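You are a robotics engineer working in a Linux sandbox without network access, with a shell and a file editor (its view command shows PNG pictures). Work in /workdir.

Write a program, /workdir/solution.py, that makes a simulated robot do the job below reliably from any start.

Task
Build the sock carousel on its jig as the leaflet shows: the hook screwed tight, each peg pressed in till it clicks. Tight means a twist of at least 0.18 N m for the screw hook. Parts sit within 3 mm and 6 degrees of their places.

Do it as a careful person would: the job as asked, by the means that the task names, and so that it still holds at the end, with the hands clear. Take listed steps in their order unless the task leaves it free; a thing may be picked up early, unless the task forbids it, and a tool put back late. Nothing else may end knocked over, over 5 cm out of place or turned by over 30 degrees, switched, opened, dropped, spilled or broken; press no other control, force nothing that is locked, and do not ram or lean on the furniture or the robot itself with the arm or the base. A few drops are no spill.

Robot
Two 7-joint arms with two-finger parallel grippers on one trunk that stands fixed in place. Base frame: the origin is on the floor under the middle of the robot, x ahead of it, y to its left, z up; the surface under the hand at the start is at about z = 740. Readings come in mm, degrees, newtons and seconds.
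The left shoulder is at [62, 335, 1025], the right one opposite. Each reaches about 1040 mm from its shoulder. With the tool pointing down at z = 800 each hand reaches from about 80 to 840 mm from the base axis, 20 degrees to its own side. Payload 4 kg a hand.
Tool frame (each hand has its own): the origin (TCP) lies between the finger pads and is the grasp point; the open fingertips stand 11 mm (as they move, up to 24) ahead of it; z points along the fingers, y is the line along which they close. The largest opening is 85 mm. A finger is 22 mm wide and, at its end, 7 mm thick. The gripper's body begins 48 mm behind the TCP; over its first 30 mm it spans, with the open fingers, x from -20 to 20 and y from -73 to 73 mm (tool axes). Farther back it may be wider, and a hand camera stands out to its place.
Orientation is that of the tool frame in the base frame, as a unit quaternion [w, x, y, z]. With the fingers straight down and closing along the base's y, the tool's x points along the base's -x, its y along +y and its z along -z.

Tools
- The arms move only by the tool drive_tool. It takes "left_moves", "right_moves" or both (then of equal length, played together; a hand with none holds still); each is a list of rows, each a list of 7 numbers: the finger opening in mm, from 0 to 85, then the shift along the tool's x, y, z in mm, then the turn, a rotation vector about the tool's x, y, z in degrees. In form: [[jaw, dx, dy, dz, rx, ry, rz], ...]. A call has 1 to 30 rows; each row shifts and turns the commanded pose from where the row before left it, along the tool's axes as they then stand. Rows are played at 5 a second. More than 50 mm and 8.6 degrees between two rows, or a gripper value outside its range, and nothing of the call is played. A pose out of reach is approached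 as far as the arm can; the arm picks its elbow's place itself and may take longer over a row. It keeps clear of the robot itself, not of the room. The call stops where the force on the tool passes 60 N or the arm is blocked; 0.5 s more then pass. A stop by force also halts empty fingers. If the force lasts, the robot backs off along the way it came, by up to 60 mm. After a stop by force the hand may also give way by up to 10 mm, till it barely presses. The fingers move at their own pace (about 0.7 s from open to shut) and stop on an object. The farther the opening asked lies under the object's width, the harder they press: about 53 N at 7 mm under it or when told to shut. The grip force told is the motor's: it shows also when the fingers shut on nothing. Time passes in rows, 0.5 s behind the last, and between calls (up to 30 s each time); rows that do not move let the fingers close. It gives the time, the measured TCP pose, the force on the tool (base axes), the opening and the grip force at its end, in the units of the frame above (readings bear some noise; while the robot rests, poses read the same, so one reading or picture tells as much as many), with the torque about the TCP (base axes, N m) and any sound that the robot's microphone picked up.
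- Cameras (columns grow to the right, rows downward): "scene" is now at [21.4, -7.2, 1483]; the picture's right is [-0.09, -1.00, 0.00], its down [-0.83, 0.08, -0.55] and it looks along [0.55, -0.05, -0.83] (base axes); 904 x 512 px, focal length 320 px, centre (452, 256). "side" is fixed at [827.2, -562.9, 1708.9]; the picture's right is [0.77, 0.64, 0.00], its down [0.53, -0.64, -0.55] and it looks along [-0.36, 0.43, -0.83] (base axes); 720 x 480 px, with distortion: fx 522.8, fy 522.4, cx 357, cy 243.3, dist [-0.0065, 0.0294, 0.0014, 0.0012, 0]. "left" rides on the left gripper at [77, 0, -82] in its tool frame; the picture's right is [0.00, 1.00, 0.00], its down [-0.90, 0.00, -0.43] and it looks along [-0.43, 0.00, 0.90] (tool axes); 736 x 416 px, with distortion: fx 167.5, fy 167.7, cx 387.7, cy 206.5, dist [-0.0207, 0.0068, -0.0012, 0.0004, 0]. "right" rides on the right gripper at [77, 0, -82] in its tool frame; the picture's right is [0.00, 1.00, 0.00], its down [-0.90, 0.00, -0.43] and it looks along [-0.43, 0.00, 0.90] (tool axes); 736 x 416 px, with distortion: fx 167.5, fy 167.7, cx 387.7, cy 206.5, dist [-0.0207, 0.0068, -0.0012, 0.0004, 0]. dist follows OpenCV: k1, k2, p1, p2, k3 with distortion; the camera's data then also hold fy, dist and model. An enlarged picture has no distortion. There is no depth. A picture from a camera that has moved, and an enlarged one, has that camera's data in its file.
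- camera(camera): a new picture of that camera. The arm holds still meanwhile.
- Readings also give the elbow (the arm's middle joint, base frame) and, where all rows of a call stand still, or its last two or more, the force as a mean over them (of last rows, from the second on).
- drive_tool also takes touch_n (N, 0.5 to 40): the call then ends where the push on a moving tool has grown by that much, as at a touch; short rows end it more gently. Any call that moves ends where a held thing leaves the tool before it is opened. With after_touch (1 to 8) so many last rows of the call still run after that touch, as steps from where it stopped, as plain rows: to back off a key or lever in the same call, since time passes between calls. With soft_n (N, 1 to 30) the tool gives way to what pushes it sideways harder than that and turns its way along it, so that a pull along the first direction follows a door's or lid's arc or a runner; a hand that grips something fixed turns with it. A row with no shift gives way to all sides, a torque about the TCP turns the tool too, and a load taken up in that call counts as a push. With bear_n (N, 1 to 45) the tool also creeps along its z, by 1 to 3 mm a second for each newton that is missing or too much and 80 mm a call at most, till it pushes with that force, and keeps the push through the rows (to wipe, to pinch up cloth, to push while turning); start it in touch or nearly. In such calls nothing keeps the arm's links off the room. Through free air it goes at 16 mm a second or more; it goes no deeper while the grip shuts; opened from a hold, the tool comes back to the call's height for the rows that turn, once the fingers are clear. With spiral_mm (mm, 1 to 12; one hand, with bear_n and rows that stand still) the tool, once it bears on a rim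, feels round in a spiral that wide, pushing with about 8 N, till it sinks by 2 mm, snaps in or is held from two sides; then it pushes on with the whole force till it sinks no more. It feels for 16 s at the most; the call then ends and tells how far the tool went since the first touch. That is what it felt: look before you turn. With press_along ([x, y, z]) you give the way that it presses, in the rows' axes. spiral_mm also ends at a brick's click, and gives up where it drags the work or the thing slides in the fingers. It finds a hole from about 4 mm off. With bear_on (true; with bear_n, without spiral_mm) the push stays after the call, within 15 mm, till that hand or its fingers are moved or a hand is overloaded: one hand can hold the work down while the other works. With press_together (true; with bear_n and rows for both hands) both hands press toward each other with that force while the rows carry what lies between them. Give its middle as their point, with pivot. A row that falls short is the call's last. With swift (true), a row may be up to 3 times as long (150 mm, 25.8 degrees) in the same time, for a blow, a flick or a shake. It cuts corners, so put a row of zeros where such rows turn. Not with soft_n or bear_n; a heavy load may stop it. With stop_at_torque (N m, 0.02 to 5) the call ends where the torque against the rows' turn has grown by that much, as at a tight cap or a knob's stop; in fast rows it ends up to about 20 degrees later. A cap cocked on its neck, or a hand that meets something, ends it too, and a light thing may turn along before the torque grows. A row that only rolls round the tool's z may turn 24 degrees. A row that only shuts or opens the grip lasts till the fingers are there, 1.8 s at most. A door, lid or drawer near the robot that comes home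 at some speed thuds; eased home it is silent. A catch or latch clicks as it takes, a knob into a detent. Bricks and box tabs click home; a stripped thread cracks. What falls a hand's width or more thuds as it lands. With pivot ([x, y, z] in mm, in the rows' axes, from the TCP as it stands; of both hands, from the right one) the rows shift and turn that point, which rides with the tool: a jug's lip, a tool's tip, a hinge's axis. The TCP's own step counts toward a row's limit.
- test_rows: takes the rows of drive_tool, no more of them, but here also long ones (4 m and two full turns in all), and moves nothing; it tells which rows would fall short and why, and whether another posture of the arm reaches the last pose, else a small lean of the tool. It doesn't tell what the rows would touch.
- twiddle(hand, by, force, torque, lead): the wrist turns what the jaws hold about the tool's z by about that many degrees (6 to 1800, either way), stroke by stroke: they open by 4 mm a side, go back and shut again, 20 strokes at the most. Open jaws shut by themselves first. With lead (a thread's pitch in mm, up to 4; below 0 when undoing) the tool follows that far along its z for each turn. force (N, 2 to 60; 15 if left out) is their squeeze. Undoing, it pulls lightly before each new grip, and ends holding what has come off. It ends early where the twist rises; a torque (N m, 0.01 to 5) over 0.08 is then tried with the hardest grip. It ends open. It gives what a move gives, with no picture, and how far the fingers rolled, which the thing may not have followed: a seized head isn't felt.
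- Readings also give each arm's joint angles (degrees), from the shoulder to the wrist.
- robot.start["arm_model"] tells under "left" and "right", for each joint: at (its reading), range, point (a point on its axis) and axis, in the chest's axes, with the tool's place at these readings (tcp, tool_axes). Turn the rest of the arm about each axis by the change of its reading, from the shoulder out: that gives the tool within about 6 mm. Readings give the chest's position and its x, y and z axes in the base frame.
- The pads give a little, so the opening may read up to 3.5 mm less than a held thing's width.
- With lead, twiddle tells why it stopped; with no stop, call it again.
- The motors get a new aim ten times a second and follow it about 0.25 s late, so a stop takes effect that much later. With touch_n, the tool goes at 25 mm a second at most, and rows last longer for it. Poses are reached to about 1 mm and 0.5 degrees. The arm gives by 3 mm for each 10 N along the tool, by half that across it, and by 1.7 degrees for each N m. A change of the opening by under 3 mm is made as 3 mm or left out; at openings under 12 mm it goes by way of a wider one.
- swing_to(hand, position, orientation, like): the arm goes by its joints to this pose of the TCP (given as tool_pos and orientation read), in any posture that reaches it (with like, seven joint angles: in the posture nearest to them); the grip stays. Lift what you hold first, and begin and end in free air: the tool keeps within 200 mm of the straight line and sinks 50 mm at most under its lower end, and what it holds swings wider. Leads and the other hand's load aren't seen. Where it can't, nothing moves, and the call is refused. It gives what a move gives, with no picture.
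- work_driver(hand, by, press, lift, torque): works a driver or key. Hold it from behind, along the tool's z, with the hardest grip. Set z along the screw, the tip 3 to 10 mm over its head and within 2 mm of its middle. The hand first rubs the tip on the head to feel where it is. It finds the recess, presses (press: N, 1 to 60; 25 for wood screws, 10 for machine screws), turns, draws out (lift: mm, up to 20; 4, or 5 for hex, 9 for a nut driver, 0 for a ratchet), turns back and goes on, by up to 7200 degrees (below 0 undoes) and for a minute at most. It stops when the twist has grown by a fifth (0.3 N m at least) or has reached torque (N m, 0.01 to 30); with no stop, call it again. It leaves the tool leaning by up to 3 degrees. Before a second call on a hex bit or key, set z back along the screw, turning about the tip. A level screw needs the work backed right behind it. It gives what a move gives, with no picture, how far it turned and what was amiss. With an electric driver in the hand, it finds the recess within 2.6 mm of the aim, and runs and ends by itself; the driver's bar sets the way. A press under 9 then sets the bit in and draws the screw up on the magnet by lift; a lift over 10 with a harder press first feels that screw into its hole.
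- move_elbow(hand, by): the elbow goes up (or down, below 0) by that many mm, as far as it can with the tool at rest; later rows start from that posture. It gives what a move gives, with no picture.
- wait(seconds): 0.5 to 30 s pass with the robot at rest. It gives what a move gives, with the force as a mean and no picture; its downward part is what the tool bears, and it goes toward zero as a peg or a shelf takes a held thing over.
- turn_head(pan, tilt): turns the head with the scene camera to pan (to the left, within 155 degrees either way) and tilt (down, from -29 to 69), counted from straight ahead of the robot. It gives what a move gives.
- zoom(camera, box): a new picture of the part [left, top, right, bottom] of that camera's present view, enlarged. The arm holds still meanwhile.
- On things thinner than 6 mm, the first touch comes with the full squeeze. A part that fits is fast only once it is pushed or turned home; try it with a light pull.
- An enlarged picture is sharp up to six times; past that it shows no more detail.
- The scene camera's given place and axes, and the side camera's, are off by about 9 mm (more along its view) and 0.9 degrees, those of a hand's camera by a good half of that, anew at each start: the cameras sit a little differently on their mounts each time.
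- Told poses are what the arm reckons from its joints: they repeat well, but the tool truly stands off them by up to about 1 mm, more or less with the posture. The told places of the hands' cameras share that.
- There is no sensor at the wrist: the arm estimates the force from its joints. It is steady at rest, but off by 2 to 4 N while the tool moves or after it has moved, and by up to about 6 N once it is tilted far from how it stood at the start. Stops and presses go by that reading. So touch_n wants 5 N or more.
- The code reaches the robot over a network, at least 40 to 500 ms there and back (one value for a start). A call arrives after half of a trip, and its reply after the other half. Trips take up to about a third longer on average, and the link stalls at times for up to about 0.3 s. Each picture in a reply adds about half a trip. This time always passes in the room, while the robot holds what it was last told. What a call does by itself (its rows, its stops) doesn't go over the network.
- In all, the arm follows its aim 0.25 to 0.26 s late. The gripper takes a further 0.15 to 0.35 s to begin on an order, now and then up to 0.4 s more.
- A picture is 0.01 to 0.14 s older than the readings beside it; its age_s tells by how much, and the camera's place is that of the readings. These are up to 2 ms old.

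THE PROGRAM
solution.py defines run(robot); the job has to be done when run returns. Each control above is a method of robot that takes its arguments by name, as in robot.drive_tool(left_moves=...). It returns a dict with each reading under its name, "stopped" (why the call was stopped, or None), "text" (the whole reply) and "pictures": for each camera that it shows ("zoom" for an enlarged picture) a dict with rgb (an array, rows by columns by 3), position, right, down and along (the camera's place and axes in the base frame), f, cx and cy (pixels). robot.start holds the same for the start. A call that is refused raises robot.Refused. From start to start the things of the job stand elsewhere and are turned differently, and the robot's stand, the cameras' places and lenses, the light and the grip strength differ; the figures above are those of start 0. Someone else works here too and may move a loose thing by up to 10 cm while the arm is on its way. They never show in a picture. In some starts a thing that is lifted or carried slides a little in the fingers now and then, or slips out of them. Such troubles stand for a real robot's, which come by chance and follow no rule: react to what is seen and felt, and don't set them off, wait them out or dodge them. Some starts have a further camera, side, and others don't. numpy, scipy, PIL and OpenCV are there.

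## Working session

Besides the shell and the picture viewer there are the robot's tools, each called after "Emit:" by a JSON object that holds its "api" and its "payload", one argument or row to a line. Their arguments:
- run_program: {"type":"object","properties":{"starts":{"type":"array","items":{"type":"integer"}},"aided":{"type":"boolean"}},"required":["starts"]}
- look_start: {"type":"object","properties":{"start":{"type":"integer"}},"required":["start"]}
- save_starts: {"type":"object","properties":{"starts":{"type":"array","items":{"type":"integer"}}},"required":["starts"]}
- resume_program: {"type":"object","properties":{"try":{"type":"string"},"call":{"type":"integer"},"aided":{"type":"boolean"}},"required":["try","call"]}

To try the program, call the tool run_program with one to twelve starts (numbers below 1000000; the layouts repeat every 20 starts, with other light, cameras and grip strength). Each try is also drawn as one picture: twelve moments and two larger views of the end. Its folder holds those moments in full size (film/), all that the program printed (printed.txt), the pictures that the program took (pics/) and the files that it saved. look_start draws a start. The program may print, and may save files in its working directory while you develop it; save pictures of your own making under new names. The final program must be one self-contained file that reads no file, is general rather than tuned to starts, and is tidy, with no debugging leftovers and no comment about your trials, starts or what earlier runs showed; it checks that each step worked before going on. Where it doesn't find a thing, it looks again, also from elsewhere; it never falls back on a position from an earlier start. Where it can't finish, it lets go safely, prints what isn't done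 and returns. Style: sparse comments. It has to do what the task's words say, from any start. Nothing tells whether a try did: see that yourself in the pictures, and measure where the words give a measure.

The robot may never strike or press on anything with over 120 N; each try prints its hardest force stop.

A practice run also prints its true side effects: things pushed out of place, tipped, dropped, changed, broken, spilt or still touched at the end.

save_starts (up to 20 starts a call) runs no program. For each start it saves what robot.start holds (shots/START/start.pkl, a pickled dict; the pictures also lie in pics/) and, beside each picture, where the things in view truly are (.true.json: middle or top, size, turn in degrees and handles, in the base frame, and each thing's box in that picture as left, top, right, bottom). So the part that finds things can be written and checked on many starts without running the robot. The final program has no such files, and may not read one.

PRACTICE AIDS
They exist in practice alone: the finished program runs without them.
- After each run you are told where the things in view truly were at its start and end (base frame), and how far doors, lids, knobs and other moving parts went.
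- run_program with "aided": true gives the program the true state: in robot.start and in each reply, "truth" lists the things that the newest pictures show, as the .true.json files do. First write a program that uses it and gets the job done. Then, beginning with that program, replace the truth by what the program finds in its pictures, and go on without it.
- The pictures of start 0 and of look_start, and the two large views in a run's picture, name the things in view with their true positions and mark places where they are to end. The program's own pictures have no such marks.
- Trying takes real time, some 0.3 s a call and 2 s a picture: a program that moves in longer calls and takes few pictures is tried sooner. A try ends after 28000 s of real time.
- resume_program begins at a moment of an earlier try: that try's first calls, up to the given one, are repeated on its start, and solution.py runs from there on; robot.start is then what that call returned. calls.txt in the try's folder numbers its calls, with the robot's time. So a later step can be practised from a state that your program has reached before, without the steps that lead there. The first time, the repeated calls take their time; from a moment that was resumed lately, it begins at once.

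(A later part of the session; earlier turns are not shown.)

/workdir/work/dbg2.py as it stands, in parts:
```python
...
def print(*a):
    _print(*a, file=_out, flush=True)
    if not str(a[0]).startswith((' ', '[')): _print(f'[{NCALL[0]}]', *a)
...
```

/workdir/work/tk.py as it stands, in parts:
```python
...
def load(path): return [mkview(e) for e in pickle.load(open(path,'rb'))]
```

Emit:
{"api": "run_program", "payload": {
  "starts": [1013,1012,1014,1015,1016,1020,1021,1022,1023,1004,1005,1009],
  "aided": true
}}

```text
start 1013: the program ran to its end; ended at 839 s after 530 calls; force stops 0; side effects: none; picture: runs/059_start1013/film.png
truly, at the start (base frame, mm): carousel hub middle [671.0, 13.0, 763.0], turned -69.0 degrees; carousel arm middle [366.0, 294.0, 746.0], turned 73.0 degrees; carousel arm middle [515.0, 267.0, 746.0], turned -83.0 degrees; carousel arm middle [661.0, 314.0, 746.0], turned 105.0 degrees; carousel arm middle [585.0, 122.0, 746.0], turned 18.0 degrees; hub cover middle [699.0, -416.0, 745.0], turned -82.0 degrees; red hanging peg middle [403.0, -280.0, 787.0], turned -94.0 degrees; yellow hanging peg middle [459.0, -334.0, 787.0], turned -94.0 degrees; red hanging peg middle [456.0, -384.0, 787.0], turned -94.0 degrees; yellow hanging peg middle [392.0, -429.0, 787.0], turned -94.0 degrees; red hanging peg middle [399.0, -329.0, 787.0], turned -94.0 degrees; yellow hanging peg middle [463.0, -284.0, 787.0], turned -94.0 degrees; red hanging peg middle [396.0, -379.0, 787.0], turned -94.0 degrees; yellow hanging peg middle [452.0, -433.0, 787.0], turned -94.0 degrees; screw hook middle [555.0, -436.0, 751.0], turned -112.0 degrees; peg rest middle [427.0, -356.0, 775.0], turned -94.0 degrees
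truly, at the end (base frame, mm): carousel hub middle [463.0, -50.0, 833.0], turned 133.0 degrees; carousel arm middle [523.0, -111.0, 828.0], turned -45.0 degrees; carousel arm middle [525.0, 11.0, 828.0], turned 45.0 degrees; carousel arm middle [403.0, 12.0, 828.0], turned 135.0 degrees; carousel arm middle [402.0, -110.0, 828.0], turned -135.0 degrees; hub cover middle [462.0, -49.0, 839.0], turned -90.0 degrees; red hanging peg middle [403.0, -280.0, 787.0], turned -94.0 degrees; yellow hanging peg middle [459.0, -334.0, 787.0], turned -94.0 degrees; red hanging peg middle [456.0, -384.0, 787.0], turned -94.0 degrees; yellow hanging peg middle [392.0, -429.0, 787.0], turned -94.0 degrees; red hanging peg middle [399.0, -329.0, 787.0], turned -94.0 degrees; yellow hanging peg middle [463.0, -284.0, 787.0], turned -94.0 degrees; red hanging peg middle [396.0, -379.0, 787.0], turned -94.0 degrees; yellow hanging peg middle [452.0, -433.0, 787.0], turned -94.0 degrees; screw hook middle [462.0, -50.0, 885.0], turned 173.0 degrees; peg rest middle [427.0, -356.0, 775.0], turned -94.0 degrees
[79] Trying again: the hub has slipped in or out of the right hand.
PULL True z 917.9 [[(np.float64(835.8), np.float64(0.92)), (np.float64(835.9), np.float64(0.93))], [(np.float64(841.3), np.float64(0.78)), (np.float64(841.5), np.float64(0.77))]] [[('l hub', 834.0), ('cover', 840.0), (' hook', 893.0)], [('l hub', 838.0), ('cover', 846.0), (' hook', 898.0)]]
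[489] Stopped: test over. Not done: red peg, red peg, red peg, red peg, yellow peg, yellow peg, yellow peg, yellow peg
[496] real 1411s robot 839.4 calls 496 views 86

start 1012: the program ran to its end; ended at 862 s after 525 calls; force stops 0; side effects: none; picture: runs/059_start1012/film.png
truly, at the start (base frame, mm): carousel hub middle [586.0, 169.0, 763.0], turned -162.0 degrees; carousel arm middle [314.0, 302.0, 746.0], turned -3.0 degrees; carousel arm middle [448.0, 415.0, 746.0], turned 56.0 degrees; carousel arm middle [290.0, 462.0, 746.0], turned 85.0 degrees; carousel arm middle [438.0, 517.0, 746.0], turned 1.0 degrees; hub cover middle [316.0, -355.0, 745.0], turned 146.0 degrees; red hanging peg middle [343.0, -79.0, 787.0], turned -97.0 degrees; yellow hanging peg middle [397.0, -136.0, 787.0], turned -97.0 degrees; red hanging peg middle [391.0, -186.0, 787.0], turned -97.0 degrees; yellow hanging peg middle [325.0, -228.0, 787.0], turned -97.0 degrees; red hanging peg middle [337.0, -129.0, 787.0], turned -97.0 degrees; yellow hanging peg middle [403.0, -86.0, 787.0], turned -97.0 degrees; red hanging peg middle [331.0, -178.0, 787.0], turned -97.0 degrees; yellow hanging peg middle [384.0, -235.0, 787.0], turned -97.0 degrees; screw hook middle [507.0, -58.0, 751.0], turned -139.0 degrees; peg rest middle [364.0, -157.0, 775.0], turned -97.0 degrees
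truly, at the end (base frame, mm): carousel hub middle [413.0, 150.0, 833.0], turned -135.0 degrees; carousel arm middle [352.0, 211.0, 828.0], turned 135.0 degrees; carousel arm middle [474.0, 89.0, 828.0], turned -45.0 degrees; carousel arm middle [474.0, 210.0, 828.0], turned 45.0 degrees; carousel arm middle [352.0, 89.0, 828.0], turned -135.0 degrees; hub cover middle [413.0, 149.0, 839.0], turned 115.0 degrees; red hanging peg middle [343.0, -79.0, 787.0], turned -97.0 degrees; yellow hanging peg middle [397.0, -136.0, 787.0], turned -97.0 degrees; red hanging peg middle [391.0, -186.0, 787.0], turned -97.0 degrees; yellow hanging peg middle [325.0, -228.0, 787.0], turned -97.0 degrees; red hanging peg middle [337.0, -129.0, 787.0], turned -97.0 degrees; yellow hanging peg middle [403.0, -86.0, 787.0], turned -97.0 degrees; red hanging peg middle [331.0, -178.0, 787.0], turned -97.0 degrees; yellow hanging peg middle [384.0, -235.0, 787.0], turned -97.0 degrees; screw hook middle [412.0, 150.0, 885.0], turned 148.0 degrees; peg rest middle [364.0, -157.0, 775.0], turned -97.0 degrees
[67] Trying again: the hub isn't where it was.
[163] Trying again: the arm has slipped in or out of the right hand.
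PULL True z 918.9 [[(np.float64(834.8), np.float64(0.93)), (np.float64(834.9), np.float64(0.93))], [(np.float64(840.0), np.float64(0.78)), (np.float64(840.2), np.float64(0.78))]] [[('l hub', 834.0), ('cover', 840.0), (' hook', 893.0)], [('l hub', 838.0), ('cover', 846.0), (' hook', 898.0)]]
[499] Stopped: test over. Not done: red peg, red peg, red peg, red peg, yellow peg, yellow peg, yellow peg, yellow peg
[506] real 1372s robot 862.0 calls 506 views 90

start 1014: the program ran to its end; ended at 576 s after 437 calls; force stops 0; side effects: none; picture: runs/059_start1014/film.png
truly, at the start (base frame, mm): carousel hub middle [664.0, -112.0, 763.0], turned 61.0 degrees; carousel arm middle [690.0, 215.0, 746.0], turned 151.0 degrees; carousel arm middle [490.0, 308.0, 746.0], turned -119.0 degrees; carousel arm middle [588.0, 383.0, 746.0], turned -81.0 degrees; carousel arm middle [660.0, 369.0, 746.0], turned 100.0 degrees; hub cover middle [714.0, 0.0, 745.0], turned 89.0 degrees; red hanging peg middle [478.0, -146.0, 787.0], turned -79.0 degrees; yellow hanging peg middle [547.0, -183.0, 787.0], turned -79.0 degrees; red hanging peg middle [557.0, -232.0, 787.0], turned -79.0 degrees; yellow hanging peg middle [508.0, -293.0, 787.0], turned -79.0 degrees; red hanging peg middle [488.0, -195.0, 787.0], turned -79.0 degrees; yellow hanging peg middle [537.0, -134.0, 787.0], turned -79.0 degrees; red hanging peg middle [498.0, -244.0, 787.0], turned -79.0 degrees; yellow hanging peg middle [567.0, -281.0, 787.0], turned -79.0 degrees; screw hook middle [667.0, -287.0, 751.0], turned 162.0 degrees; peg rest middle [523.0, -213.0, 775.0], turned -79.0 degrees
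truly, at the end (base frame, mm): carousel hub middle [513.0, 50.0, 833.0], turned 134.0 degrees; carousel arm middle [452.0, -11.0, 828.0], turned -135.0 degrees; carousel arm middle [453.0, 111.0, 828.0], turned 135.0 degrees; carousel arm middle [573.0, -11.0, 828.0], turned -45.0 degrees; carousel arm middle [574.0, 111.0, 828.0], turned 45.0 degrees; hub cover middle [513.0, 49.0, 839.0], turned 72.0 degrees; red hanging peg middle [478.0, -146.0, 787.0], turned -79.0 degrees; yellow hanging peg middle [547.0, -183.0, 787.0], turned -79.0 degrees; red hanging peg middle [557.0, -232.0, 787.0], turned -79.0 degrees; yellow hanging peg middle [508.0, -293.0, 787.0], turned -79.0 degrees; red hanging peg middle [488.0, -195.0, 787.0], turned -79.0 degrees; yellow hanging peg middle [537.0, -134.0, 787.0], turned -79.0 degrees; red hanging peg middle [498.0, -244.0, 787.0], turned -79.0 degrees; yellow hanging peg middle [567.0, -281.0, 787.0], turned -79.0 degrees; screw hook middle [513.0, 49.0, 885.0], turned -96.0 degrees; peg rest middle [523.0, -213.0, 775.0], turned -79.0 degrees
PULL False z 917.8 [[(np.float64(835.0), np.float64(0.97)), (np.float64(835.0), np.float64(0.97))], [(np.float64(834.7), np.float64(0.97)), (np.float64(834.7), np.float64(0.97))]] [[('l hub', 833.0), ('cover', 839.0), (' hook', 894.0)], [('l hub', 833.0), ('cover', 839.0), (' hook', 898.0)]]
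PULL True z 919.9 [[(np.float64(838.9), np.float64(0.76)), (np.float64(839.1), np.float64(0.77))], [(np.float64(832.9), np.float64(0.5)), (np.float64(844.8), np.float64(0.71))]] [[('l hub', 836.0), ('cover', 843.0), (' hook', 896.0)], [('l hub', 841.0), ('cover', 850.0), (' hook', 901.0)]]
[411] Stopped: test over. Not done: red peg, red peg, red peg, red peg, yellow peg, yellow peg, yellow peg, yellow peg
[418] real 1036s robot 576.0 calls 418 views 69

start 1015: the program ran to its end; ended at 555 s after 403 calls; force stops 0; side effects: none; picture: runs/059_start1015/film.png
truly, at the start (base frame, mm): carousel hub middle [618.0, -70.0, 763.0], turned -109.0 degrees; carousel arm middle [480.0, 272.0, 746.0], turned -99.0 degrees; carousel arm middle [388.0, 304.0, 746.0], turned -71.0 degrees; carousel arm middle [310.0, 385.0, 746.0], turned -95.0 degrees; carousel arm middle [595.0, 227.0, 746.0], turned 148.0 degrees; hub cover middle [428.0, -528.0, 745.0], turned -140.0 degrees; red hanging peg middle [470.0, -205.0, 787.0], turned -107.0 degrees; yellow hanging peg middle [513.0, -270.0, 787.0], turned -107.0 degrees; red hanging peg middle [499.0, -318.0, 787.0], turned -107.0 degrees; yellow hanging peg middle [427.0, -348.0, 787.0], turned -107.0 degrees; red hanging peg middle [456.0, -252.0, 787.0], turned -107.0 degrees; yellow hanging peg middle [528.0, -222.0, 787.0], turned -107.0 degrees; red hanging peg middle [441.0, -300.0, 787.0], turned -107.0 degrees; yellow hanging peg middle [484.0, -366.0, 787.0], turned -107.0 degrees; screw hook middle [313.0, -306.0, 751.0], turned -136.0 degrees; peg rest middle [477.0, -285.0, 775.0], turned -107.0 degrees
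truly, at the end (base frame, mm): carousel hub middle [413.0, 0.0, 833.0], turned -46.0 degrees; carousel arm middle [351.0, -61.0, 828.0], turned -135.0 degrees; carousel arm middle [474.0, -62.0, 828.0], turned -45.0 degrees; carousel arm middle [353.0, 61.0, 828.0], turned 134.0 degrees; carousel arm middle [474.0, 60.0, 828.0], turned 45.0 degrees; hub cover middle [413.0, -1.0, 839.0], turned -134.0 degrees; red hanging peg middle [470.0, -205.0, 787.0], turned -107.0 degrees; yellow hanging peg middle [513.0, -270.0, 787.0], turned -107.0 degrees; red hanging peg middle [499.0, -318.0, 787.0], turned -107.0 degrees; yellow hanging peg middle [427.0, -348.0, 787.0], turned -107.0 degrees; red hanging peg middle [456.0, -252.0, 787.0], turned -107.0 degrees; yellow hanging peg middle [528.0, -222.0, 787.0], turned -107.0 degrees; red hanging peg middle [441.0, -300.0, 787.0], turned -107.0 degrees; yellow hanging peg middle [484.0, -366.0, 787.0], turned -107.0 degrees; screw hook middle [413.0, 0.0, 885.0], turned 113.0 degrees; peg rest middle [477.0, -285.0, 775.0], turned -107.0 degrees
[93] Trying again: the arm isn't where it was.
PULL False z 922.2 [[(np.float64(833.0), np.float64(0.9)), (np.float64(833.0), np.float64(0.9))], [(np.float64(832.9), np.float64(0.91)), (np.float64(832.9), np.float64(0.91))]] [[('l hub', 833.0), ('cover', 839.0), (' hook', 897.0)], [('l hub', 833.0), ('cover', 839.0), (' hook', 902.0)]]
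PULL True z 917.8 [[(np.float64(833.4), np.float64(0.91)), (np.float64(833.5), np.float64(0.91))], [(np.float64(838.8), np.float64(0.92)), (np.float64(838.9), np.float64(0.92))]] [[('l hub', 833.0), ('cover', 840.0), (' hook', 893.0)], [('l hub', 838.0), ('cover', 845.0), (' hook', 898.0)]]
[384] Stopped: test over. Not done: red peg, red peg, red peg, red peg, yellow peg, yellow peg, yellow peg, yellow peg
[391] real 880s robot 555.4 calls 391 views 81

start 1016: the program ran to its end; ended at 592 s after 335 calls; force stops 0; side effects: none; picture: runs/059_start1016/film.png
truly, at the start (base frame, mm): carousel hub middle [396.0, -234.0, 763.0], turned -166.0 degrees; carousel arm middle [395.0, 343.0, 746.0], turned -80.0 degrees; carousel arm middle [499.0, 366.0, 746.0], turned -81.0 degrees; carousel arm middle [603.0, 220.0, 746.0], turned 138.0 degrees; carousel arm middle [614.0, 417.0, 746.0], turned 51.0 degrees; hub cover middle [710.0, 82.0, 745.0], turned -124.0 degrees; red hanging peg middle [485.0, -227.0, 787.0], turned -88.0 degrees; yellow hanging peg middle [546.0, -275.0, 787.0], turned -88.0 degrees; red hanging peg middle [548.0, -325.0, 787.0], turned -88.0 degrees; yellow hanging peg middle [489.0, -377.0, 787.0], turned -88.0 degrees; red hanging peg middle [486.0, -277.0, 787.0], turned -88.0 degrees; yellow hanging peg middle [545.0, -225.0, 787.0], turned -88.0 degrees; red hanging peg middle [488.0, -327.0, 787.0], turned -88.0 degrees; yellow hanging peg middle [549.0, -375.0, 787.0], turned -88.0 degrees; screw hook middle [717.0, -113.0, 751.0], turned -55.0 degrees; peg rest middle [517.0, -301.0, 775.0], turned -88.0 degrees
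truly, at the end (base frame, mm): carousel hub middle [513.0, 50.0, 833.0], turned -133.0 degrees; carousel arm middle [453.0, -10.0, 828.0], turned -136.0 degrees; carousel arm middle [574.0, -11.0, 828.0], turned -46.0 degrees; carousel arm middle [452.0, 111.0, 828.0], turned 134.0 degrees; carousel arm middle [575.0, 111.0, 828.0], turned 44.0 degrees; hub cover middle [513.0, 51.0, 839.0], turned -77.0 degrees; red hanging peg middle [485.0, -227.0, 787.0], turned -88.0 degrees; yellow hanging peg middle [546.0, -275.0, 787.0], turned -88.0 degrees; red hanging peg middle [548.0, -325.0, 787.0], turned -88.0 degrees; yellow hanging peg middle [489.0, -377.0, 787.0], turned -88.0 degrees; red hanging peg middle [486.0, -277.0, 787.0], turned -88.0 degrees; yellow hanging peg middle [545.0, -225.0, 787.0], turned -88.0 degrees; red hanging peg middle [488.0, -327.0, 787.0], turned -88.0 degrees; yellow hanging peg middle [549.0, -375.0, 787.0], turned -88.0 degrees; screw hook middle [513.0, 50.0, 885.0], turned -138.0 degrees; peg rest middle [517.0, -301.0, 775.0], turned -88.0 degrees
PULL True z 917.4 [[(np.float64(836.5), np.float64(0.95)), (np.float64(836.7), np.float64(0.94))], [(np.float64(841.4), np.float64(0.74)), (np.float64(841.7), np.float64(0.74))]] [[('l hub', 834.0), ('cover', 840.0), (' hook', 893.0)], [('l hub', 838.0), ('cover', 845.0), (' hook', 898.0)]]
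[317] Stopped: test over. Not done: red peg, red peg, red peg, red peg, yellow peg, yellow peg, yellow peg, yellow peg
[325] real 920s robot 591.7 calls 325 views 65

start 1020: the program ran to its end; ended at 726 s after 462 calls; force stops 0; side effects: none; picture: runs/059_start1020/film.png
truly, at the start (base frame, mm): carousel hub middle [621.0, -120.0, 763.0], turned 48.0 degrees; carousel arm middle [403.0, 220.0, 746.0], turned 57.0 degrees; carousel arm middle [657.0, 194.0, 746.0], turned -67.0 degrees; carousel arm middle [517.0, 270.0, 746.0], turned -108.0 degrees; carousel arm middle [725.0, 437.0, 746.0], turned -78.0 degrees; hub cover middle [487.0, -458.0, 745.0], turned 24.0 degrees; red hanging peg middle [410.0, -183.0, 787.0], turned -87.0 degrees; yellow hanging peg middle [473.0, -229.0, 787.0], turned -87.0 degrees; red hanging peg middle [475.0, -279.0, 787.0], turned -87.0 degrees; yellow hanging peg middle [419.0, -333.0, 787.0], turned -87.0 degrees; red hanging peg middle [413.0, -233.0, 787.0], turned -87.0 degrees; yellow hanging peg middle [470.0, -179.0, 787.0], turned -87.0 degrees; red hanging peg middle [416.0, -283.0, 787.0], turned -87.0 degrees; yellow hanging peg middle [478.0, -329.0, 787.0], turned -87.0 degrees; screw hook middle [581.0, -246.0, 751.0], turned 168.0 degrees; peg rest middle [444.0, -256.0, 775.0], turned -87.0 degrees
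truly, at the end (base frame, mm): carousel hub middle [513.0, 50.0, 833.0], turned 138.0 degrees; carousel arm middle [452.0, 111.0, 828.0], turned 134.0 degrees; carousel arm middle [574.0, 111.0, 828.0], turned 44.0 degrees; carousel arm middle [574.0, -11.0, 828.0], turned -46.0 degrees; carousel arm middle [452.0, -11.0, 828.0], turned -136.0 degrees; hub cover middle [512.0, 50.0, 839.0], turned 31.0 degrees; red hanging peg middle [410.0, -183.0, 787.0], turned -87.0 degrees; yellow hanging peg middle [473.0, -229.0, 787.0], turned -87.0 degrees; red hanging peg middle [475.0, -279.0, 787.0], turned -87.0 degrees; yellow hanging peg middle [419.0, -333.0, 787.0], turned -87.0 degrees; red hanging peg middle [413.0, -233.0, 787.0], turned -87.0 degrees; yellow hanging peg middle [470.0, -179.0, 787.0], turned -87.0 degrees; red hanging peg middle [416.0, -283.0, 787.0], turned -87.0 degrees; yellow hanging peg middle [478.0, -329.0, 787.0], turned -87.0 degrees; screw hook middle [512.0, 50.0, 885.0], turned -145.0 degrees; peg rest middle [444.0, -256.0, 775.0], turned -87.0 degrees
[191] Trying again: the cover isn't where it was.
PULL False z 921.4 [[(np.float64(835.3), np.float64(0.94)), (np.float64(835.3), np.float64(0.94))], [(np.float64(835.3), np.float64(0.94)), (np.float64(835.3), np.float64(0.94))]] [[('l hub', 833.0), ('cover', 839.0), (' hook', 897.0)], [('l hub', 833.0), ('cover', 839.0), (' hook', 902.0)]]
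PULL False z 921.4 [[(np.float64(835.4), np.float64(0.95)), (np.float64(835.4), np.float64(0.95))], [(np.float64(835.3), np.float64(0.95)), (np.float64(835.3), np.float64(0.95))]] [[('l hub', 833.0), ('cover', 839.0), (' hook', 897.0)], [('l hub', 833.0), ('cover', 839.0), (' hook', 902.0)]]
PULL True z 917.2 [[(np.float64(836.7), np.float64(0.91)), (np.float64(836.9), np.float64(0.9))], [(np.float64(841.0), np.float64(0.76)), (np.float64(841.2), np.float64(0.77))]] [[('l hub', 834.0), ('cover', 840.0), (' hook', 893.0)], [('l hub', 838.0), ('cover', 845.0), (' hook', 897.0)]]
[433] Stopped: test over. Not done: red peg, red peg, red peg, red peg, yellow peg, yellow peg, yellow peg, yellow peg
[440] real 1199s robot 725.5 calls 440 views 86

start 1021: the program ran to its end; ended at 529 s after 379 calls; force stops 0; side effects: none; picture: runs/059_start1021/film.png
truly, at the start (base frame, mm): carousel hub middle [640.0, -13.0, 763.0], turned 86.0 degrees; carousel arm middle [455.0, 357.0, 746.0], turned -172.0 degrees; carousel arm middle [314.0, 304.0, 746.0], turned 90.0 degrees; carousel arm middle [447.0, 215.0, 746.0], turned -120.0 degrees; carousel arm middle [573.0, 226.0, 746.0], turned 41.0 degrees; hub cover middle [710.0, -257.0, 745.0], turned -79.0 degrees; red hanging peg middle [471.0, -215.0, 787.0], turned -80.0 degrees; yellow hanging peg middle [539.0, -253.0, 787.0], turned -80.0 degrees; red hanging peg middle [548.0, -303.0, 787.0], turned -80.0 degrees; yellow hanging peg middle [498.0, -363.0, 787.0], turned -80.0 degrees; red hanging peg middle [480.0, -264.0, 787.0], turned -80.0 degrees; yellow hanging peg middle [530.0, -204.0, 787.0], turned -80.0 degrees; red hanging peg middle [489.0, -313.0, 787.0], turned -80.0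 degrees; yellow hanging peg middle [557.0, -352.0, 787.0], turned -80.0 degrees; screw hook middle [445.0, -485.0, 751.0], turned -96.0 degrees; peg rest middle [514.0, -283.0, 775.0], turned -80.0 degrees
truly, at the end (base frame, mm): carousel hub middle [413.0, 0.0, 833.0], turned 134.0 degrees; carousel arm middle [351.0, -61.0, 828.0], turned -135.0 degrees; carousel arm middle [352.0, 62.0, 828.0], turned 135.0 degrees; carousel arm middle [473.0, -61.0, 828.0], turned -45.0 degrees; carousel arm middle [474.0, 60.0, 828.0], turned 44.0 degrees; hub cover middle [412.0, -1.0, 839.0], turned 46.0 degrees; red hanging peg middle [471.0, -215.0, 787.0], turned -80.0 degrees; yellow hanging peg middle [539.0, -253.0, 787.0], turned -80.0 degrees; red hanging peg middle [548.0, -303.0, 787.0], turned -80.0 degrees; yellow hanging peg middle [498.0, -363.0, 787.0], turned -80.0 degrees; red hanging peg middle [480.0, -264.0, 787.0], turned -80.0 degrees; yellow hanging peg middle [530.0, -204.0, 787.0], turned -80.0 degrees; red hanging peg middle [489.0, -313.0, 787.0], turned -80.0 degrees; yellow hanging peg middle [557.0, -352.0, 787.0], turned -80.0 degrees; screw hook middle [412.0, 0.0, 885.0], turned -137.0 degrees; peg rest middle [514.0, -283.0, 775.0], turned -80.0 degrees
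PULL True z 918.0 [[(np.float64(836.2), np.float64(0.94)), (np.float64(836.3), np.float64(0.94))], [(np.float64(840.5), np.float64(0.8)), (np.float64(840.6), np.float64(0.79))]] [[('l hub', 834.0), ('cover', 840.0), (' hook', 893.0)], [('l hub', 837.0), ('cover', 845.0), (' hook', 897.0)]]
[360] Stopped: test over. Not done: red peg, red peg, red peg, red peg, yellow peg, yellow peg, yellow peg, yellow peg
[368] real 888s robot 528.5 calls 368 views 65

start 1022: the program ran to its end; ended at 518 s after 338 calls; force stops 0; side effects: none; picture: runs/059_start1022/film.png
truly, at the start (base frame, mm): carousel hub middle [495.0, -275.0, 763.0], turned -48.0 degrees; carousel arm middle [226.0, 167.0, 746.0], turned -113.0 degrees; carousel arm middle [574.0, 167.0, 746.0], turned -112.0 degrees; carousel arm middle [385.0, 333.0, 746.0], turned -64.0 degrees; carousel arm middle [399.0, 134.0, 746.0], turned -3.0 degrees; hub cover middle [243.0, -345.0, 745.0], turned -142.0 degrees; red hanging peg middle [334.0, -297.0, 787.0], turned -85.0 degrees; yellow hanging peg middle [397.0, -342.0, 787.0], turned -85.0 degrees; red hanging peg middle [401.0, -392.0, 787.0], turned -85.0 degrees; yellow hanging peg middle [346.0, -447.0, 787.0], turned -85.0 degrees; red hanging peg middle [338.0, -347.0, 787.0], turned -85.0 degrees; yellow hanging peg middle [394.0, -292.0, 787.0], turned -85.0 degrees; red hanging peg middle [342.0, -397.0, 787.0], turned -85.0 degrees; yellow hanging peg middle [405.0, -442.0, 787.0], turned -85.0 degrees; screw hook middle [539.0, -448.0, 751.0], turned -11.0 degrees; peg rest middle [370.0, -370.0, 775.0], turned -85.0 degrees
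truly, at the end (base frame, mm): carousel hub middle [363.0, -50.0, 833.0], turned -46.0 degrees; carousel arm middle [303.0, -111.0, 828.0], turned -135.0 degrees; carousel arm middle [302.0, 11.0, 828.0], turned 135.0 degrees; carousel arm middle [424.0, 11.0, 828.0], turned 45.0 degrees; carousel arm middle [423.0, -111.0, 828.0], turned -46.0 degrees; hub cover middle [362.0, -50.0, 839.0], turned 145.0 degrees; red hanging peg middle [334.0, -297.0, 787.0], turned -85.0 degrees; yellow hanging peg middle [397.0, -342.0, 787.0], turned -85.0 degrees; red hanging peg middle [401.0, -392.0, 787.0], turned -85.0 degrees; yellow hanging peg middle [346.0, -447.0, 787.0], turned -85.0 degrees; red hanging peg middle [338.0, -347.0, 787.0], turned -85.0 degrees; yellow hanging peg middle [394.0, -292.0, 787.0], turned -85.0 degrees; red hanging peg middle [342.0, -397.0, 787.0], turned -85.0 degrees; yellow hanging peg middle [405.0, -442.0, 787.0], turned -85.0 degrees; screw hook middle [363.0, -50.0, 885.0], turned -155.0 degrees; peg rest middle [370.0, -370.0, 775.0], turned -85.0 degrees
PULL True z 917.7 [[(np.float64(836.2), np.float64(0.95)), (np.float64(836.3), np.float64(0.95))], [(np.float64(841.1), np.float64(0.82)), (np.float64(841.3), np.float64(0.82))]] [[('l hub', 834.0), ('cover', 840.0), (' hook', 893.0)], [('l hub', 838.0), ('cover', 846.0), (' hook', 898.0)]]
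[319] Stopped: test over. Not done: red peg, red peg, red peg, red peg, yellow peg, yellow peg, yellow peg, yellow peg
[327] real 858s robot 518.4 calls 327 views 65

start 1023: the program ran to its end; ended at 681 s after 385 calls; force stops 0; side effects: none; picture: runs/059_start1023/film.png
truly, at the start (base frame, mm): carousel hub middle [340.0, -133.0, 763.0], turned -144.0 degrees; carousel arm middle [366.0, 289.0, 746.0], turned 60.0 degrees; carousel arm middle [266.0, 203.0, 746.0], turned 77.0 degrees; carousel arm middle [461.0, 362.0, 746.0], turned -88.0 degrees; carousel arm middle [578.0, 284.0, 746.0], turned -59.0 degrees; hub cover middle [369.0, -414.0, 745.0], turned -161.0 degrees; red hanging peg middle [437.0, -152.0, 787.0], turned -89.0 degrees; yellow hanging peg middle [498.0, -201.0, 787.0], turned -89.0 degrees; red hanging peg middle [499.0, -251.0, 787.0], turned -89.0 degrees; yellow hanging peg middle [440.0, -302.0, 787.0], turned -89.0 degrees; red hanging peg middle [438.0, -202.0, 787.0], turned -89.0 degrees; yellow hanging peg middle [497.0, -151.0, 787.0], turned -89.0 degrees; red hanging peg middle [439.0, -252.0, 787.0], turned -89.0 degrees; yellow hanging peg middle [500.0, -301.0, 787.0], turned -89.0 degrees; screw hook middle [612.0, -135.0, 751.0], turned -21.0 degrees; peg rest middle [468.0, -227.0, 775.0], turned -89.0 degrees
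truly, at the end (base frame, mm): carousel hub middle [414.0, 50.0, 833.0], turned -135.0 degrees; carousel arm middle [352.0, 111.0, 828.0], turned 135.0 degrees; carousel arm middle [474.0, -11.0, 828.0], turned -46.0 degrees; carousel arm middle [353.0, -10.0, 828.0], turned -135.0 degrees; carousel arm middle [474.0, 111.0, 828.0], turned 45.0 degrees; hub cover middle [414.0, 50.0, 839.0], turned -33.0 degrees; red hanging peg middle [437.0, -152.0, 787.0], turned -89.0 degrees; yellow hanging peg middle [498.0, -201.0, 787.0], turned -89.0 degrees; red hanging peg middle [499.0, -251.0, 787.0], turned -89.0 degrees; yellow hanging peg middle [440.0, -302.0, 787.0], turned -89.0 degrees; red hanging peg middle [438.0, -202.0, 787.0], turned -89.0 degrees; yellow hanging peg middle [497.0, -151.0, 787.0], turned -89.0 degrees; red hanging peg middle [439.0, -252.0, 787.0], turned -89.0 degrees; yellow hanging peg middle [500.0, -301.0, 787.0], turned -89.0 degrees; screw hook middle [413.0, 50.0, 885.0], turned -141.0 degrees; peg rest middle [468.0, -227.0, 775.0], turned -89.0 degrees
[180] Trying again: the cover isn't where it was.
PULL True z 918.3 [[(np.float64(836.3), np.float64(0.91)), (np.float64(836.4), np.float64(0.91))], [(np.float64(841.2), np.float64(0.77)), (np.float64(841.3), np.float64(0.77))]] [[('l hub', 834.0), ('cover', 840.0), (' hook', 893.0)], [('l hub', 838.0), ('cover', 845.0), (' hook', 897.0)]]
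[368] Stopped: test over. Not done: red peg, red peg, red peg, red peg, yellow peg, yellow peg, yellow peg, yellow peg
[376] real 1014s robot 681.0 calls 376 views 78

start 1004: the program ran to its end; ended at 804 s after 483 calls; force stops 0; side effects: none; picture: runs/059_start1004/film.png
truly, at the start (base frame, mm): carousel hub middle [590.0, -112.0, 763.0], turned 114.0 degrees; carousel arm middle [493.0, 245.0, 746.0], turned -80.0 degrees; carousel arm middle [620.0, 342.0, 746.0], turned 63.0 degrees; carousel arm middle [579.0, 109.0, 746.0], turned -59.0 degrees; carousel arm middle [345.0, 233.0, 746.0], turned 63.0 degrees; hub cover middle [279.0, -395.0, 745.0], turned -83.0 degrees; red hanging peg middle [401.0, -182.0, 787.0], turned -102.0 degrees; yellow hanging peg middle [449.0, -243.0, 787.0], turned -102.0 degrees; red hanging peg middle [439.0, -292.0, 787.0], turned -102.0 degrees; yellow hanging peg middle [369.0, -328.0, 787.0], turned -102.0 degrees; red hanging peg middle [391.0, -231.0, 787.0], turned -102.0 degrees; yellow hanging peg middle [460.0, -194.0, 787.0], turned -102.0 degrees; red hanging peg middle [380.0, -279.0, 787.0], turned -102.0 degrees; yellow hanging peg middle [428.0, -341.0, 787.0], turned -102.0 degrees; screw hook middle [528.0, -490.0, 751.0], turned 178.0 degrees; peg rest middle [415.0, -261.0, 775.0], turned -102.0 degrees
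truly, at the end (base frame, mm): carousel hub middle [413.0, 0.0, 833.0], turned 132.0 degrees; carousel arm middle [473.0, -61.0, 828.0], turned -45.0 degrees; carousel arm middle [352.0, -60.0, 828.0], turned -135.0 degrees; carousel arm middle [475.0, 61.0, 828.0], turned 45.0 degrees; carousel arm middle [353.0, 61.0, 828.0], turned 135.0 degrees; hub cover middle [413.0, -1.0, 839.0], turned -135.0 degrees; red hanging peg middle [401.0, -182.0, 787.0], turned -102.0 degrees; yellow hanging peg middle [449.0, -243.0, 787.0], turned -102.0 degrees; red hanging peg middle [439.0, -292.0, 787.0], turned -102.0 degrees; yellow hanging peg middle [369.0, -328.0, 787.0], turned -102.0 degrees; red hanging peg middle [391.0, -231.0, 787.0], turned -102.0 degrees; yellow hanging peg middle [460.0, -194.0, 787.0], turned -102.0 degrees; red hanging peg middle [380.0, -279.0, 787.0], turned -102.0 degrees; yellow hanging peg middle [428.0, -341.0, 787.0], turned -102.0 degrees; screw hook middle [412.0, 0.0, 885.0], turned -178.0 degrees; peg rest middle [415.0, -261.0, 775.0], turned -102.0 degrees
[169] Trying again: the arm has slipped in or out of the left hand.
[261] Trying again: the left hand can't get there that way.
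PULL True z 917.1 [[(np.float64(836.3), np.float64(0.92)), (np.float64(836.4), np.float64(0.92))], [(np.float64(840.0), np.float64(0.75)), (np.float64(840.2), np.float64(0.75))]] [[('l hub', 834.0), ('cover', 840.0), (' hook', 893.0)], [('l hub', 837.0), ('cover', 844.0), (' hook', 896.0)]]
[446] Stopped: test over. Not done: red peg, red peg, red peg, red peg, yellow peg, yellow peg, yellow peg, yellow peg
[453] real 1321s robot 804.0 calls 453 views 83

start 1005: the program ran to its end; ended at 694 s after 415 calls; force stops 0; side effects: none; picture: runs/059_start1005/film.png
truly, at the start (base frame, mm): carousel hub middle [258.0, -79.0, 763.0], turned 175.0 degrees; carousel arm middle [280.0, 426.0, 746.0], turned -29.0 degrees; carousel arm middle [422.0, 306.0, 746.0], turned -4.0 degrees; carousel arm middle [393.0, 434.0, 746.0], turned 88.0 degrees; carousel arm middle [538.0, 433.0, 746.0], turned -87.0 degrees; hub cover middle [624.0, -229.0, 745.0], turned 157.0 degrees; red hanging peg middle [344.0, -113.0, 787.0], turned -76.0 degrees; yellow hanging peg middle [415.0, -147.0, 787.0], turned -76.0 degrees; red hanging peg middle [427.0, -196.0, 787.0], turned -76.0 degrees; yellow hanging peg middle [380.0, -259.0, 787.0], turned -76.0 degrees; red hanging peg middle [356.0, -161.0, 787.0], turned -76.0 degrees; yellow hanging peg middle [403.0, -99.0, 787.0], turned -76.0 degrees; red hanging peg middle [368.0, -210.0, 787.0], turned -76.0 degrees; yellow hanging peg middle [438.0, -244.0, 787.0], turned -76.0 degrees; screw hook middle [552.0, -108.0, 751.0], turned 128.0 degrees; peg rest middle [391.0, -179.0, 775.0], turned -76.0 degrees
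truly, at the end (base frame, mm): carousel hub middle [363.0, 150.0, 833.0], turned -136.0 degrees; carousel arm middle [424.0, 89.0, 828.0], turned -45.0 degrees; carousel arm middle [303.0, 89.0, 828.0], turned -135.0 degrees; carousel arm middle [424.0, 210.0, 828.0], turned 45.0 degrees; carousel arm middle [303.0, 211.0, 828.0], turned 135.0 degrees; hub cover middle [363.0, 150.0, 839.0], turned -38.0 degrees; red hanging peg middle [344.0, -113.0, 787.0], turned -76.0 degrees; yellow hanging peg middle [415.0, -147.0, 787.0], turned -76.0 degrees; red hanging peg middle [427.0, -196.0, 787.0], turned -76.0 degrees; yellow hanging peg middle [380.0, -259.0, 787.0], turned -76.0 degrees; red hanging peg middle [356.0, -161.0, 787.0], turned -76.0 degrees; yellow hanging peg middle [403.0, -99.0, 787.0], turned -76.0 degrees; red hanging peg middle [368.0, -210.0, 787.0], turned -76.0 degrees; yellow hanging peg middle [438.0, -244.0, 787.0], turned -76.0 degrees; screw hook middle [363.0, 151.0, 885.0], turned 138.0 degrees; peg rest middle [391.0, -179.0, 775.0], turned -76.0 degrees
[171] Trying again: the cover isn't where it was.
PULL False z 923.8 [[(np.float64(833.9), np.float64(0.9)), (np.float64(833.9), np.float64(0.9))], [(np.float64(833.7), np.float64(0.9)), (np.float64(833.7), np.float64(0.9))]] [[('l hub', 833.0), ('cover', 839.0), (' hook', 897.0)], [('l hub', 833.0), ('cover', 839.0), (' hook', 902.0)]]
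PULL False z 923.9 [[(np.float64(833.6), np.float64(0.9)), (np.float64(833.6), np.float64(0.91))], [(np.float64(833.6), np.float64(0.92)), (np.float64(833.7), np.float64(0.91))]] [[('l hub', 833.0), ('cover', 839.0), (' hook', 897.0)], [('l hub', 833.0), ('cover', 839.0), (' hook', 902.0)]]
PULL False z 923.7 [[(np.float64(833.8), np.float64(0.91)), (np.float64(833.9), np.float64(0.91))], [(np.float64(833.7), np.float64(0.9)), (np.float64(833.8), np.float64(0.9))]] [[('l hub', 833.0), ('cover', 839.0), (' hook', 897.0)], [('l hub', 833.0), ('cover', 839.0), (' hook', 902.0)]]
PULL True z 919.5 [[(np.float64(834.4), np.float64(0.9)), (np.float64(834.5), np.float64(0.9))], [(np.float64(838.5), np.float64(0.79)), (np.float64(838.6), np.float64(0.79))]] [[('l hub', 833.0), ('cover', 840.0), (' hook', 893.0)], [('l hub', 837.0), ('cover', 844.0), (' hook', 896.0)]]
[400] Stopped: test over. Not done: red peg, red peg, red peg, red peg, yellow peg, yellow peg, yellow peg, yellow peg
[407] real 1038s robot 693.4 calls 407 views 90

start 1009: the program ran to its end; ended at 555 s after 384 calls; force stops 0; side effects: none; picture: runs/059_start1009/film.png
truly, at the start (base frame, mm): carousel hub middle [413.0, -471.0, 763.0], turned -44.0 degrees; carousel arm middle [422.0, 275.0, 746.0], turned -103.0 degrees; carousel arm middle [504.0, 422.0, 746.0], turned 111.0 degrees; carousel arm middle [342.0, 331.0, 746.0], turned 101.0 degrees; carousel arm middle [626.0, 271.0, 746.0], turned 70.0 degrees; hub cover middle [663.0, -71.0, 745.0], turned -139.0 degrees; red hanging peg middle [349.0, -148.0, 787.0], turned -75.0 degrees; yellow hanging peg middle [419.0, -182.0, 787.0], turned -75.0 degrees; red hanging peg middle [432.0, -230.0, 787.0], turned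 -75.0 degrees; yellow hanging peg middle [386.0, -293.0, 787.0], turned -75.0 degrees; red hanging peg middle [361.0, -197.0, 787.0], turned -75.0 degrees; yellow hanging peg middle [407.0, -133.0, 787.0], turned -75.0 degrees; red hanging peg middle [374.0, -245.0, 787.0], turned -75.0 degrees; yellow hanging peg middle [444.0, -278.0, 787.0], turned -75.0 degrees; screw hook middle [578.0, -208.0, 751.0], turned 57.0 degrees; peg rest middle [396.0, -213.0, 775.0], turned -75.0 degrees
truly, at the end (base frame, mm): carousel hub middle [463.0, 50.0, 833.0], turned 134.0 degrees; carousel arm middle [524.0, 110.0, 828.0], turned 45.0 degrees; carousel arm middle [401.0, -11.0, 828.0], turned -135.0 degrees; carousel arm middle [403.0, 111.0, 828.0], turned 135.0 degrees; carousel arm middle [524.0, -12.0, 828.0], turned -45.0 degrees; hub cover middle [463.0, 49.0, 839.0], turned -56.0 degrees; red hanging peg middle [349.0, -148.0, 787.0], turned -75.0 degrees; yellow hanging peg middle [419.0, -182.0, 787.0], turned -75.0 degrees; red hanging peg middle [432.0, -230.0, 787.0], turned -75.0 degrees; yellow hanging peg middle [386.0, -293.0, 787.0], turned -75.0 degrees; red hanging peg middle [361.0, -197.0, 787.0], turned -75.0 degrees; yellow hanging peg middle [407.0, -133.0, 787.0], turned -75.0 degrees; red hanging peg middle [374.0, -245.0, 787.0], turned -75.0 degrees; yellow hanging peg middle [444.0, -278.0, 787.0], turned -75.0 degrees; screw hook middle [462.0, 49.0, 885.0], turned -139.0 degrees; peg rest middle [396.0, -213.0, 775.0], turned -75.0 degrees
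PULL True z 918.4 [[(np.float64(835.6), np.float64(0.96)), (np.float64(835.7), np.float64(0.96))], [(np.float64(841.0), np.float64(0.86)), (np.float64(841.1), np.float64(0.86))]] [[('l hub', 833.0), ('cover', 840.0), (' hook', 893.0)], [('l hub', 838.0), ('cover', 845.0), (' hook', 898.0)]]
[365] Stopped: test over. Not done: red peg, red peg, red peg, red peg, yellow peg, yellow peg, yellow peg, yellow peg
[372] real 911s robot 554.8 calls 372 views 65
```

```bash
cd /workdir; awk '/ insert .*hook/{on=1} on{print} /twist 4 /{if(on) exit}' runs/059_start1014/trace.txt | cut -c1-170 | head -40; python - <<'E'
import pickle
d=pickle.load(open('runs/059_start1014/log2.pkl','rb'))
for k,v in enumerate(d['views']):
    if k>=58: print(k,v['call'],v['told'][:3,3].round(1),[(x['name'][-4:],x['centre'],x['tilt']) for x in v['truth'] if x['name'] in('carousel hub','hub cover','screw hook')])
E
```

```text
[222] t288.9 insert left hook#6 
      TRUTH [224] left screw hook in hand [-1.62 -0.12 23.75] -> [-5.6   0.2  23.82] at [513.0, 45.0, 914.0] tilt 4 gap 6.8
    v60 check_held [-0.32  0.05 -1.81] rv[-0.01  0.37 -0.06] 0.44 x 0.69
    v60 check_held [-0.32  0.05 -1.81] rv[-0.01  0.37 -0.06] 0.44 x 0.69
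    v60 check_held [-0.41  0.03 -0.61] rv[0.12 3.25 0.11] 0.92 x 0.90
    v60 check_held [-0.41 -0.05 -1.24] rv[ 0.26 -2.22  0.21] 0.34 x 0.54
    v60 check_held [-0.19  0.04  0.96] rv[-0.54 -2.36  0.26] 0.48 x 0.61
    v60 check_held [-1.17  0.02 -5.02] rv[0.11 3.   0.15] 0.95 x 0.89
    v60 check_held [-0.15  0.08 -1.93] rv[-0.03 -1.67 -0.04] 0.30 x 0.42
    v60 check_held [0.07 0.05 2.22] rv[-0.15 -0.06 -0.17] 0.51 x 0.64
    v60 check_held [ 0.17  0.04 -0.12] rv[-0.13  0.05 -0.02] 0.65 x 0.84
    v60 check_held [-0.3  -0.19  0.61] rv[ 0.54 -1.23  0.5 ] 0.33 x 0.53
    v60 check_held [1.27 0.07 1.7 ] rv[ 0.07 -4.27  0.19] 0.94 x 0.83
    v60 check_held [ 0.39  0.09 -0.18] rv[-0.15  1.21  0.03] 0.51 x 0.67
    v60 check_held [-0.14  0.07 -2.79] rv[-0.57 -1.18  0.16] 0.43 x 0.64
    v60 check_held [-0.04  0.01  4.65] rv[ 0.06 -2.59  0.26] 0.45 x 0.60
    v60 check_held [0.44 0.13 0.02] rv[-0.17 -0.05 -0.07] 0.56 x 0.86
    v60 check_held [-0.   -0.07  0.62] rv[ 0.27 -0.5   0.47] 0.32 x 0.53
    v60 check_held [1.52 0.05 5.9 ] rv[ 0.08 -4.17  0.28] 0.94 x 0.82
    v60 check_held [0.23 0.1  0.26] rv[-0.22 -0.39 -0.03] 0.69 x 0.83
    v60 check_held [ 0.11  0.09 -0.97] rv[-0.25 -0.18 -0.08] 0.40 x 0.62
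    v60 check_held [-0.46 -0.    0.25] rv[-0.14 -1.74 -0.11] 0.33 x 0.59
    v60 check_held [-1.26 -0.03  0.55] rv[ 0.07 -0.52  0.03] 0.75 x 0.90
    v60 check_held [-0.27 -0.01 -0.11] rv[ 0.01 -1.31 -0.07] 0.26 x 0.33
    v60 check_held [-0.66 -0.03 -1.77] rv[ 0.24 -2.44  0.04] 0.40 x 0.59
    v60 check_held [-0.19  0.03  1.68] rv[ 0.19 -2.6  -0.05] 0.61 x 0.84
    v60 check_held [0.05 0.   0.61] rv[ 0.21  0.05 -0.01] 0.31 x 0.27
    v60 check_held [-0.18 -0.06  1.12] rv[-0.48 -3.23  0.03] 0.44 x 0.63
    v60 check_held [-0.4  -0.04  4.78] rv[ 0.05 -0.34  0.05] 0.75 x 0.90
    v60 check_held [-0.31  0.04 -0.49] rv[-0.09 -1.66 -0.16] 0.24 x 0.34
    v61 <lambda> [-0.42 -0.79  0.  ] rv[ 0. -0. -0.] 0.95 x 0.60
      [231] t303.5 left [513.9  49.7 917.8] F[-0.6, 0.1, 0.9] gap 7 heard None  touch
    v62 caught [ 0.31 -1.16  0.82] rv[ 0. -0. -0.] 0.97 x 0.66
    v62 caught [ 0.33 -1.14 -5.12] rv[ 0. -0. -0.] 0.97 x 0.71
    v63 caught [ 0.51 -1.11  0.53] rv[ 0. -0. -0.] 0.97 x 0.76
    v63 caught [ 0.52 -1.09 -5.4 ] rv[ 0. -0. -0.] 0.97 x 0.72
  PULL False z 917.8 [[(np.float64(835.0), np.float64(0.97)), (np.float64(835.0), np.float64(0.97))], [(np.float64(834.7), np.float64(0.97)), (np.float64(834.7), np.float
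    v64 check_held [-0.24 -0.02  0.21] rv[0.07 0.32 0.  ] 0.89 x 0.89
    v65 <lambda> [ 0.89 -1.1   0.  ] rv[ 0. -0. -0.] 0.93 x 0.57
      [243] t315.1 left [513.2  50.  919.9] F[-1.4, -1.6, -1.3] gap 7 heard None  touch
58 214 [ 528.1 -125.8 1024.4] [(' hub', [513.0, 50.0, 833.0], 0), ('over', [513.0, 49.0, 839.0], 0), ('hook', [453.0, -237.0, 888.0], 46)]
59 222 [ 533.1 -174.3  972.1] [(' hub', [513.0, 50.0, 833.0], 0), ('over', [513.0, 49.0, 839.0], 0), ('hook', [453.0, -236.0, 888.0], 46)]
60 225 [ 519.4  128.1 1019.3] [(' hub', [513.0, 50.0, 833.0], 0), ('over', [513.0, 49.0, 839.0], 0), ('hook', [513.0, 45.0, 914.0], 4)]
61 226 [ 519.5  128.3 1019.5] [(' hub', [513.0, 50.0, 833.0], 0), ('over', [513.0, 49.0, 839.0], 0), ('hook', [513.0, 45.0, 914.0], 4)]
62 233 [ 519.9  116.8 1008.1] [(' hub', [513.0, 50.0, 833.0], 0), ('over', [514.0, 50.0, 839.0], 0), ('hook', [513.0, 47.0, 894.0], 3)]
63 235 [ 520.   116.1 1013. ] [(' hub', [513.0, 50.0, 833.0], 0), ('over', [514.0, 50.0, 839.0], 0), ('hook', [513.0, 47.0, 898.0], 4)]
64 238 [ 519.6  116.4 1028. ] [(' hub', [514.0, 50.0, 833.0], 0), ('over', [514.0, 50.0, 839.0], 0), ('hook', [513.0, 47.0, 913.0], 3)]
65 239 [ 519.6  116.3 1028.1] [(' hub', [514.0, 50.0, 833.0], 0), ('over', [514.0, 50.0, 839.0], 0), ('hook', [513.0, 47.0, 913.0], 3)]
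66 245 [ 518.5  117.3 1010. ] [(' hub', [513.0, 50.0, 836.0], 2), ('over', [513.0, 49.0, 843.0], 4), ('hook', [513.0, 47.0, 896.0], 2)]
67 247 [ 518.9  117.3 1015.2] [(' hub', [515.0, 51.0, 841.0], 3), ('over', [514.0, 50.0, 850.0], 6), ('hook', [514.0, 47.0, 901.0], 3)]
68 411 [ 498.7  -32.8 1054.9] [(' hub', [513.0, 50.0, 833.0], 0), ('over', [513.0, 49.0, 839.0], 0), ('hook', [513.0, 49.0, 885.0], 0)]
```

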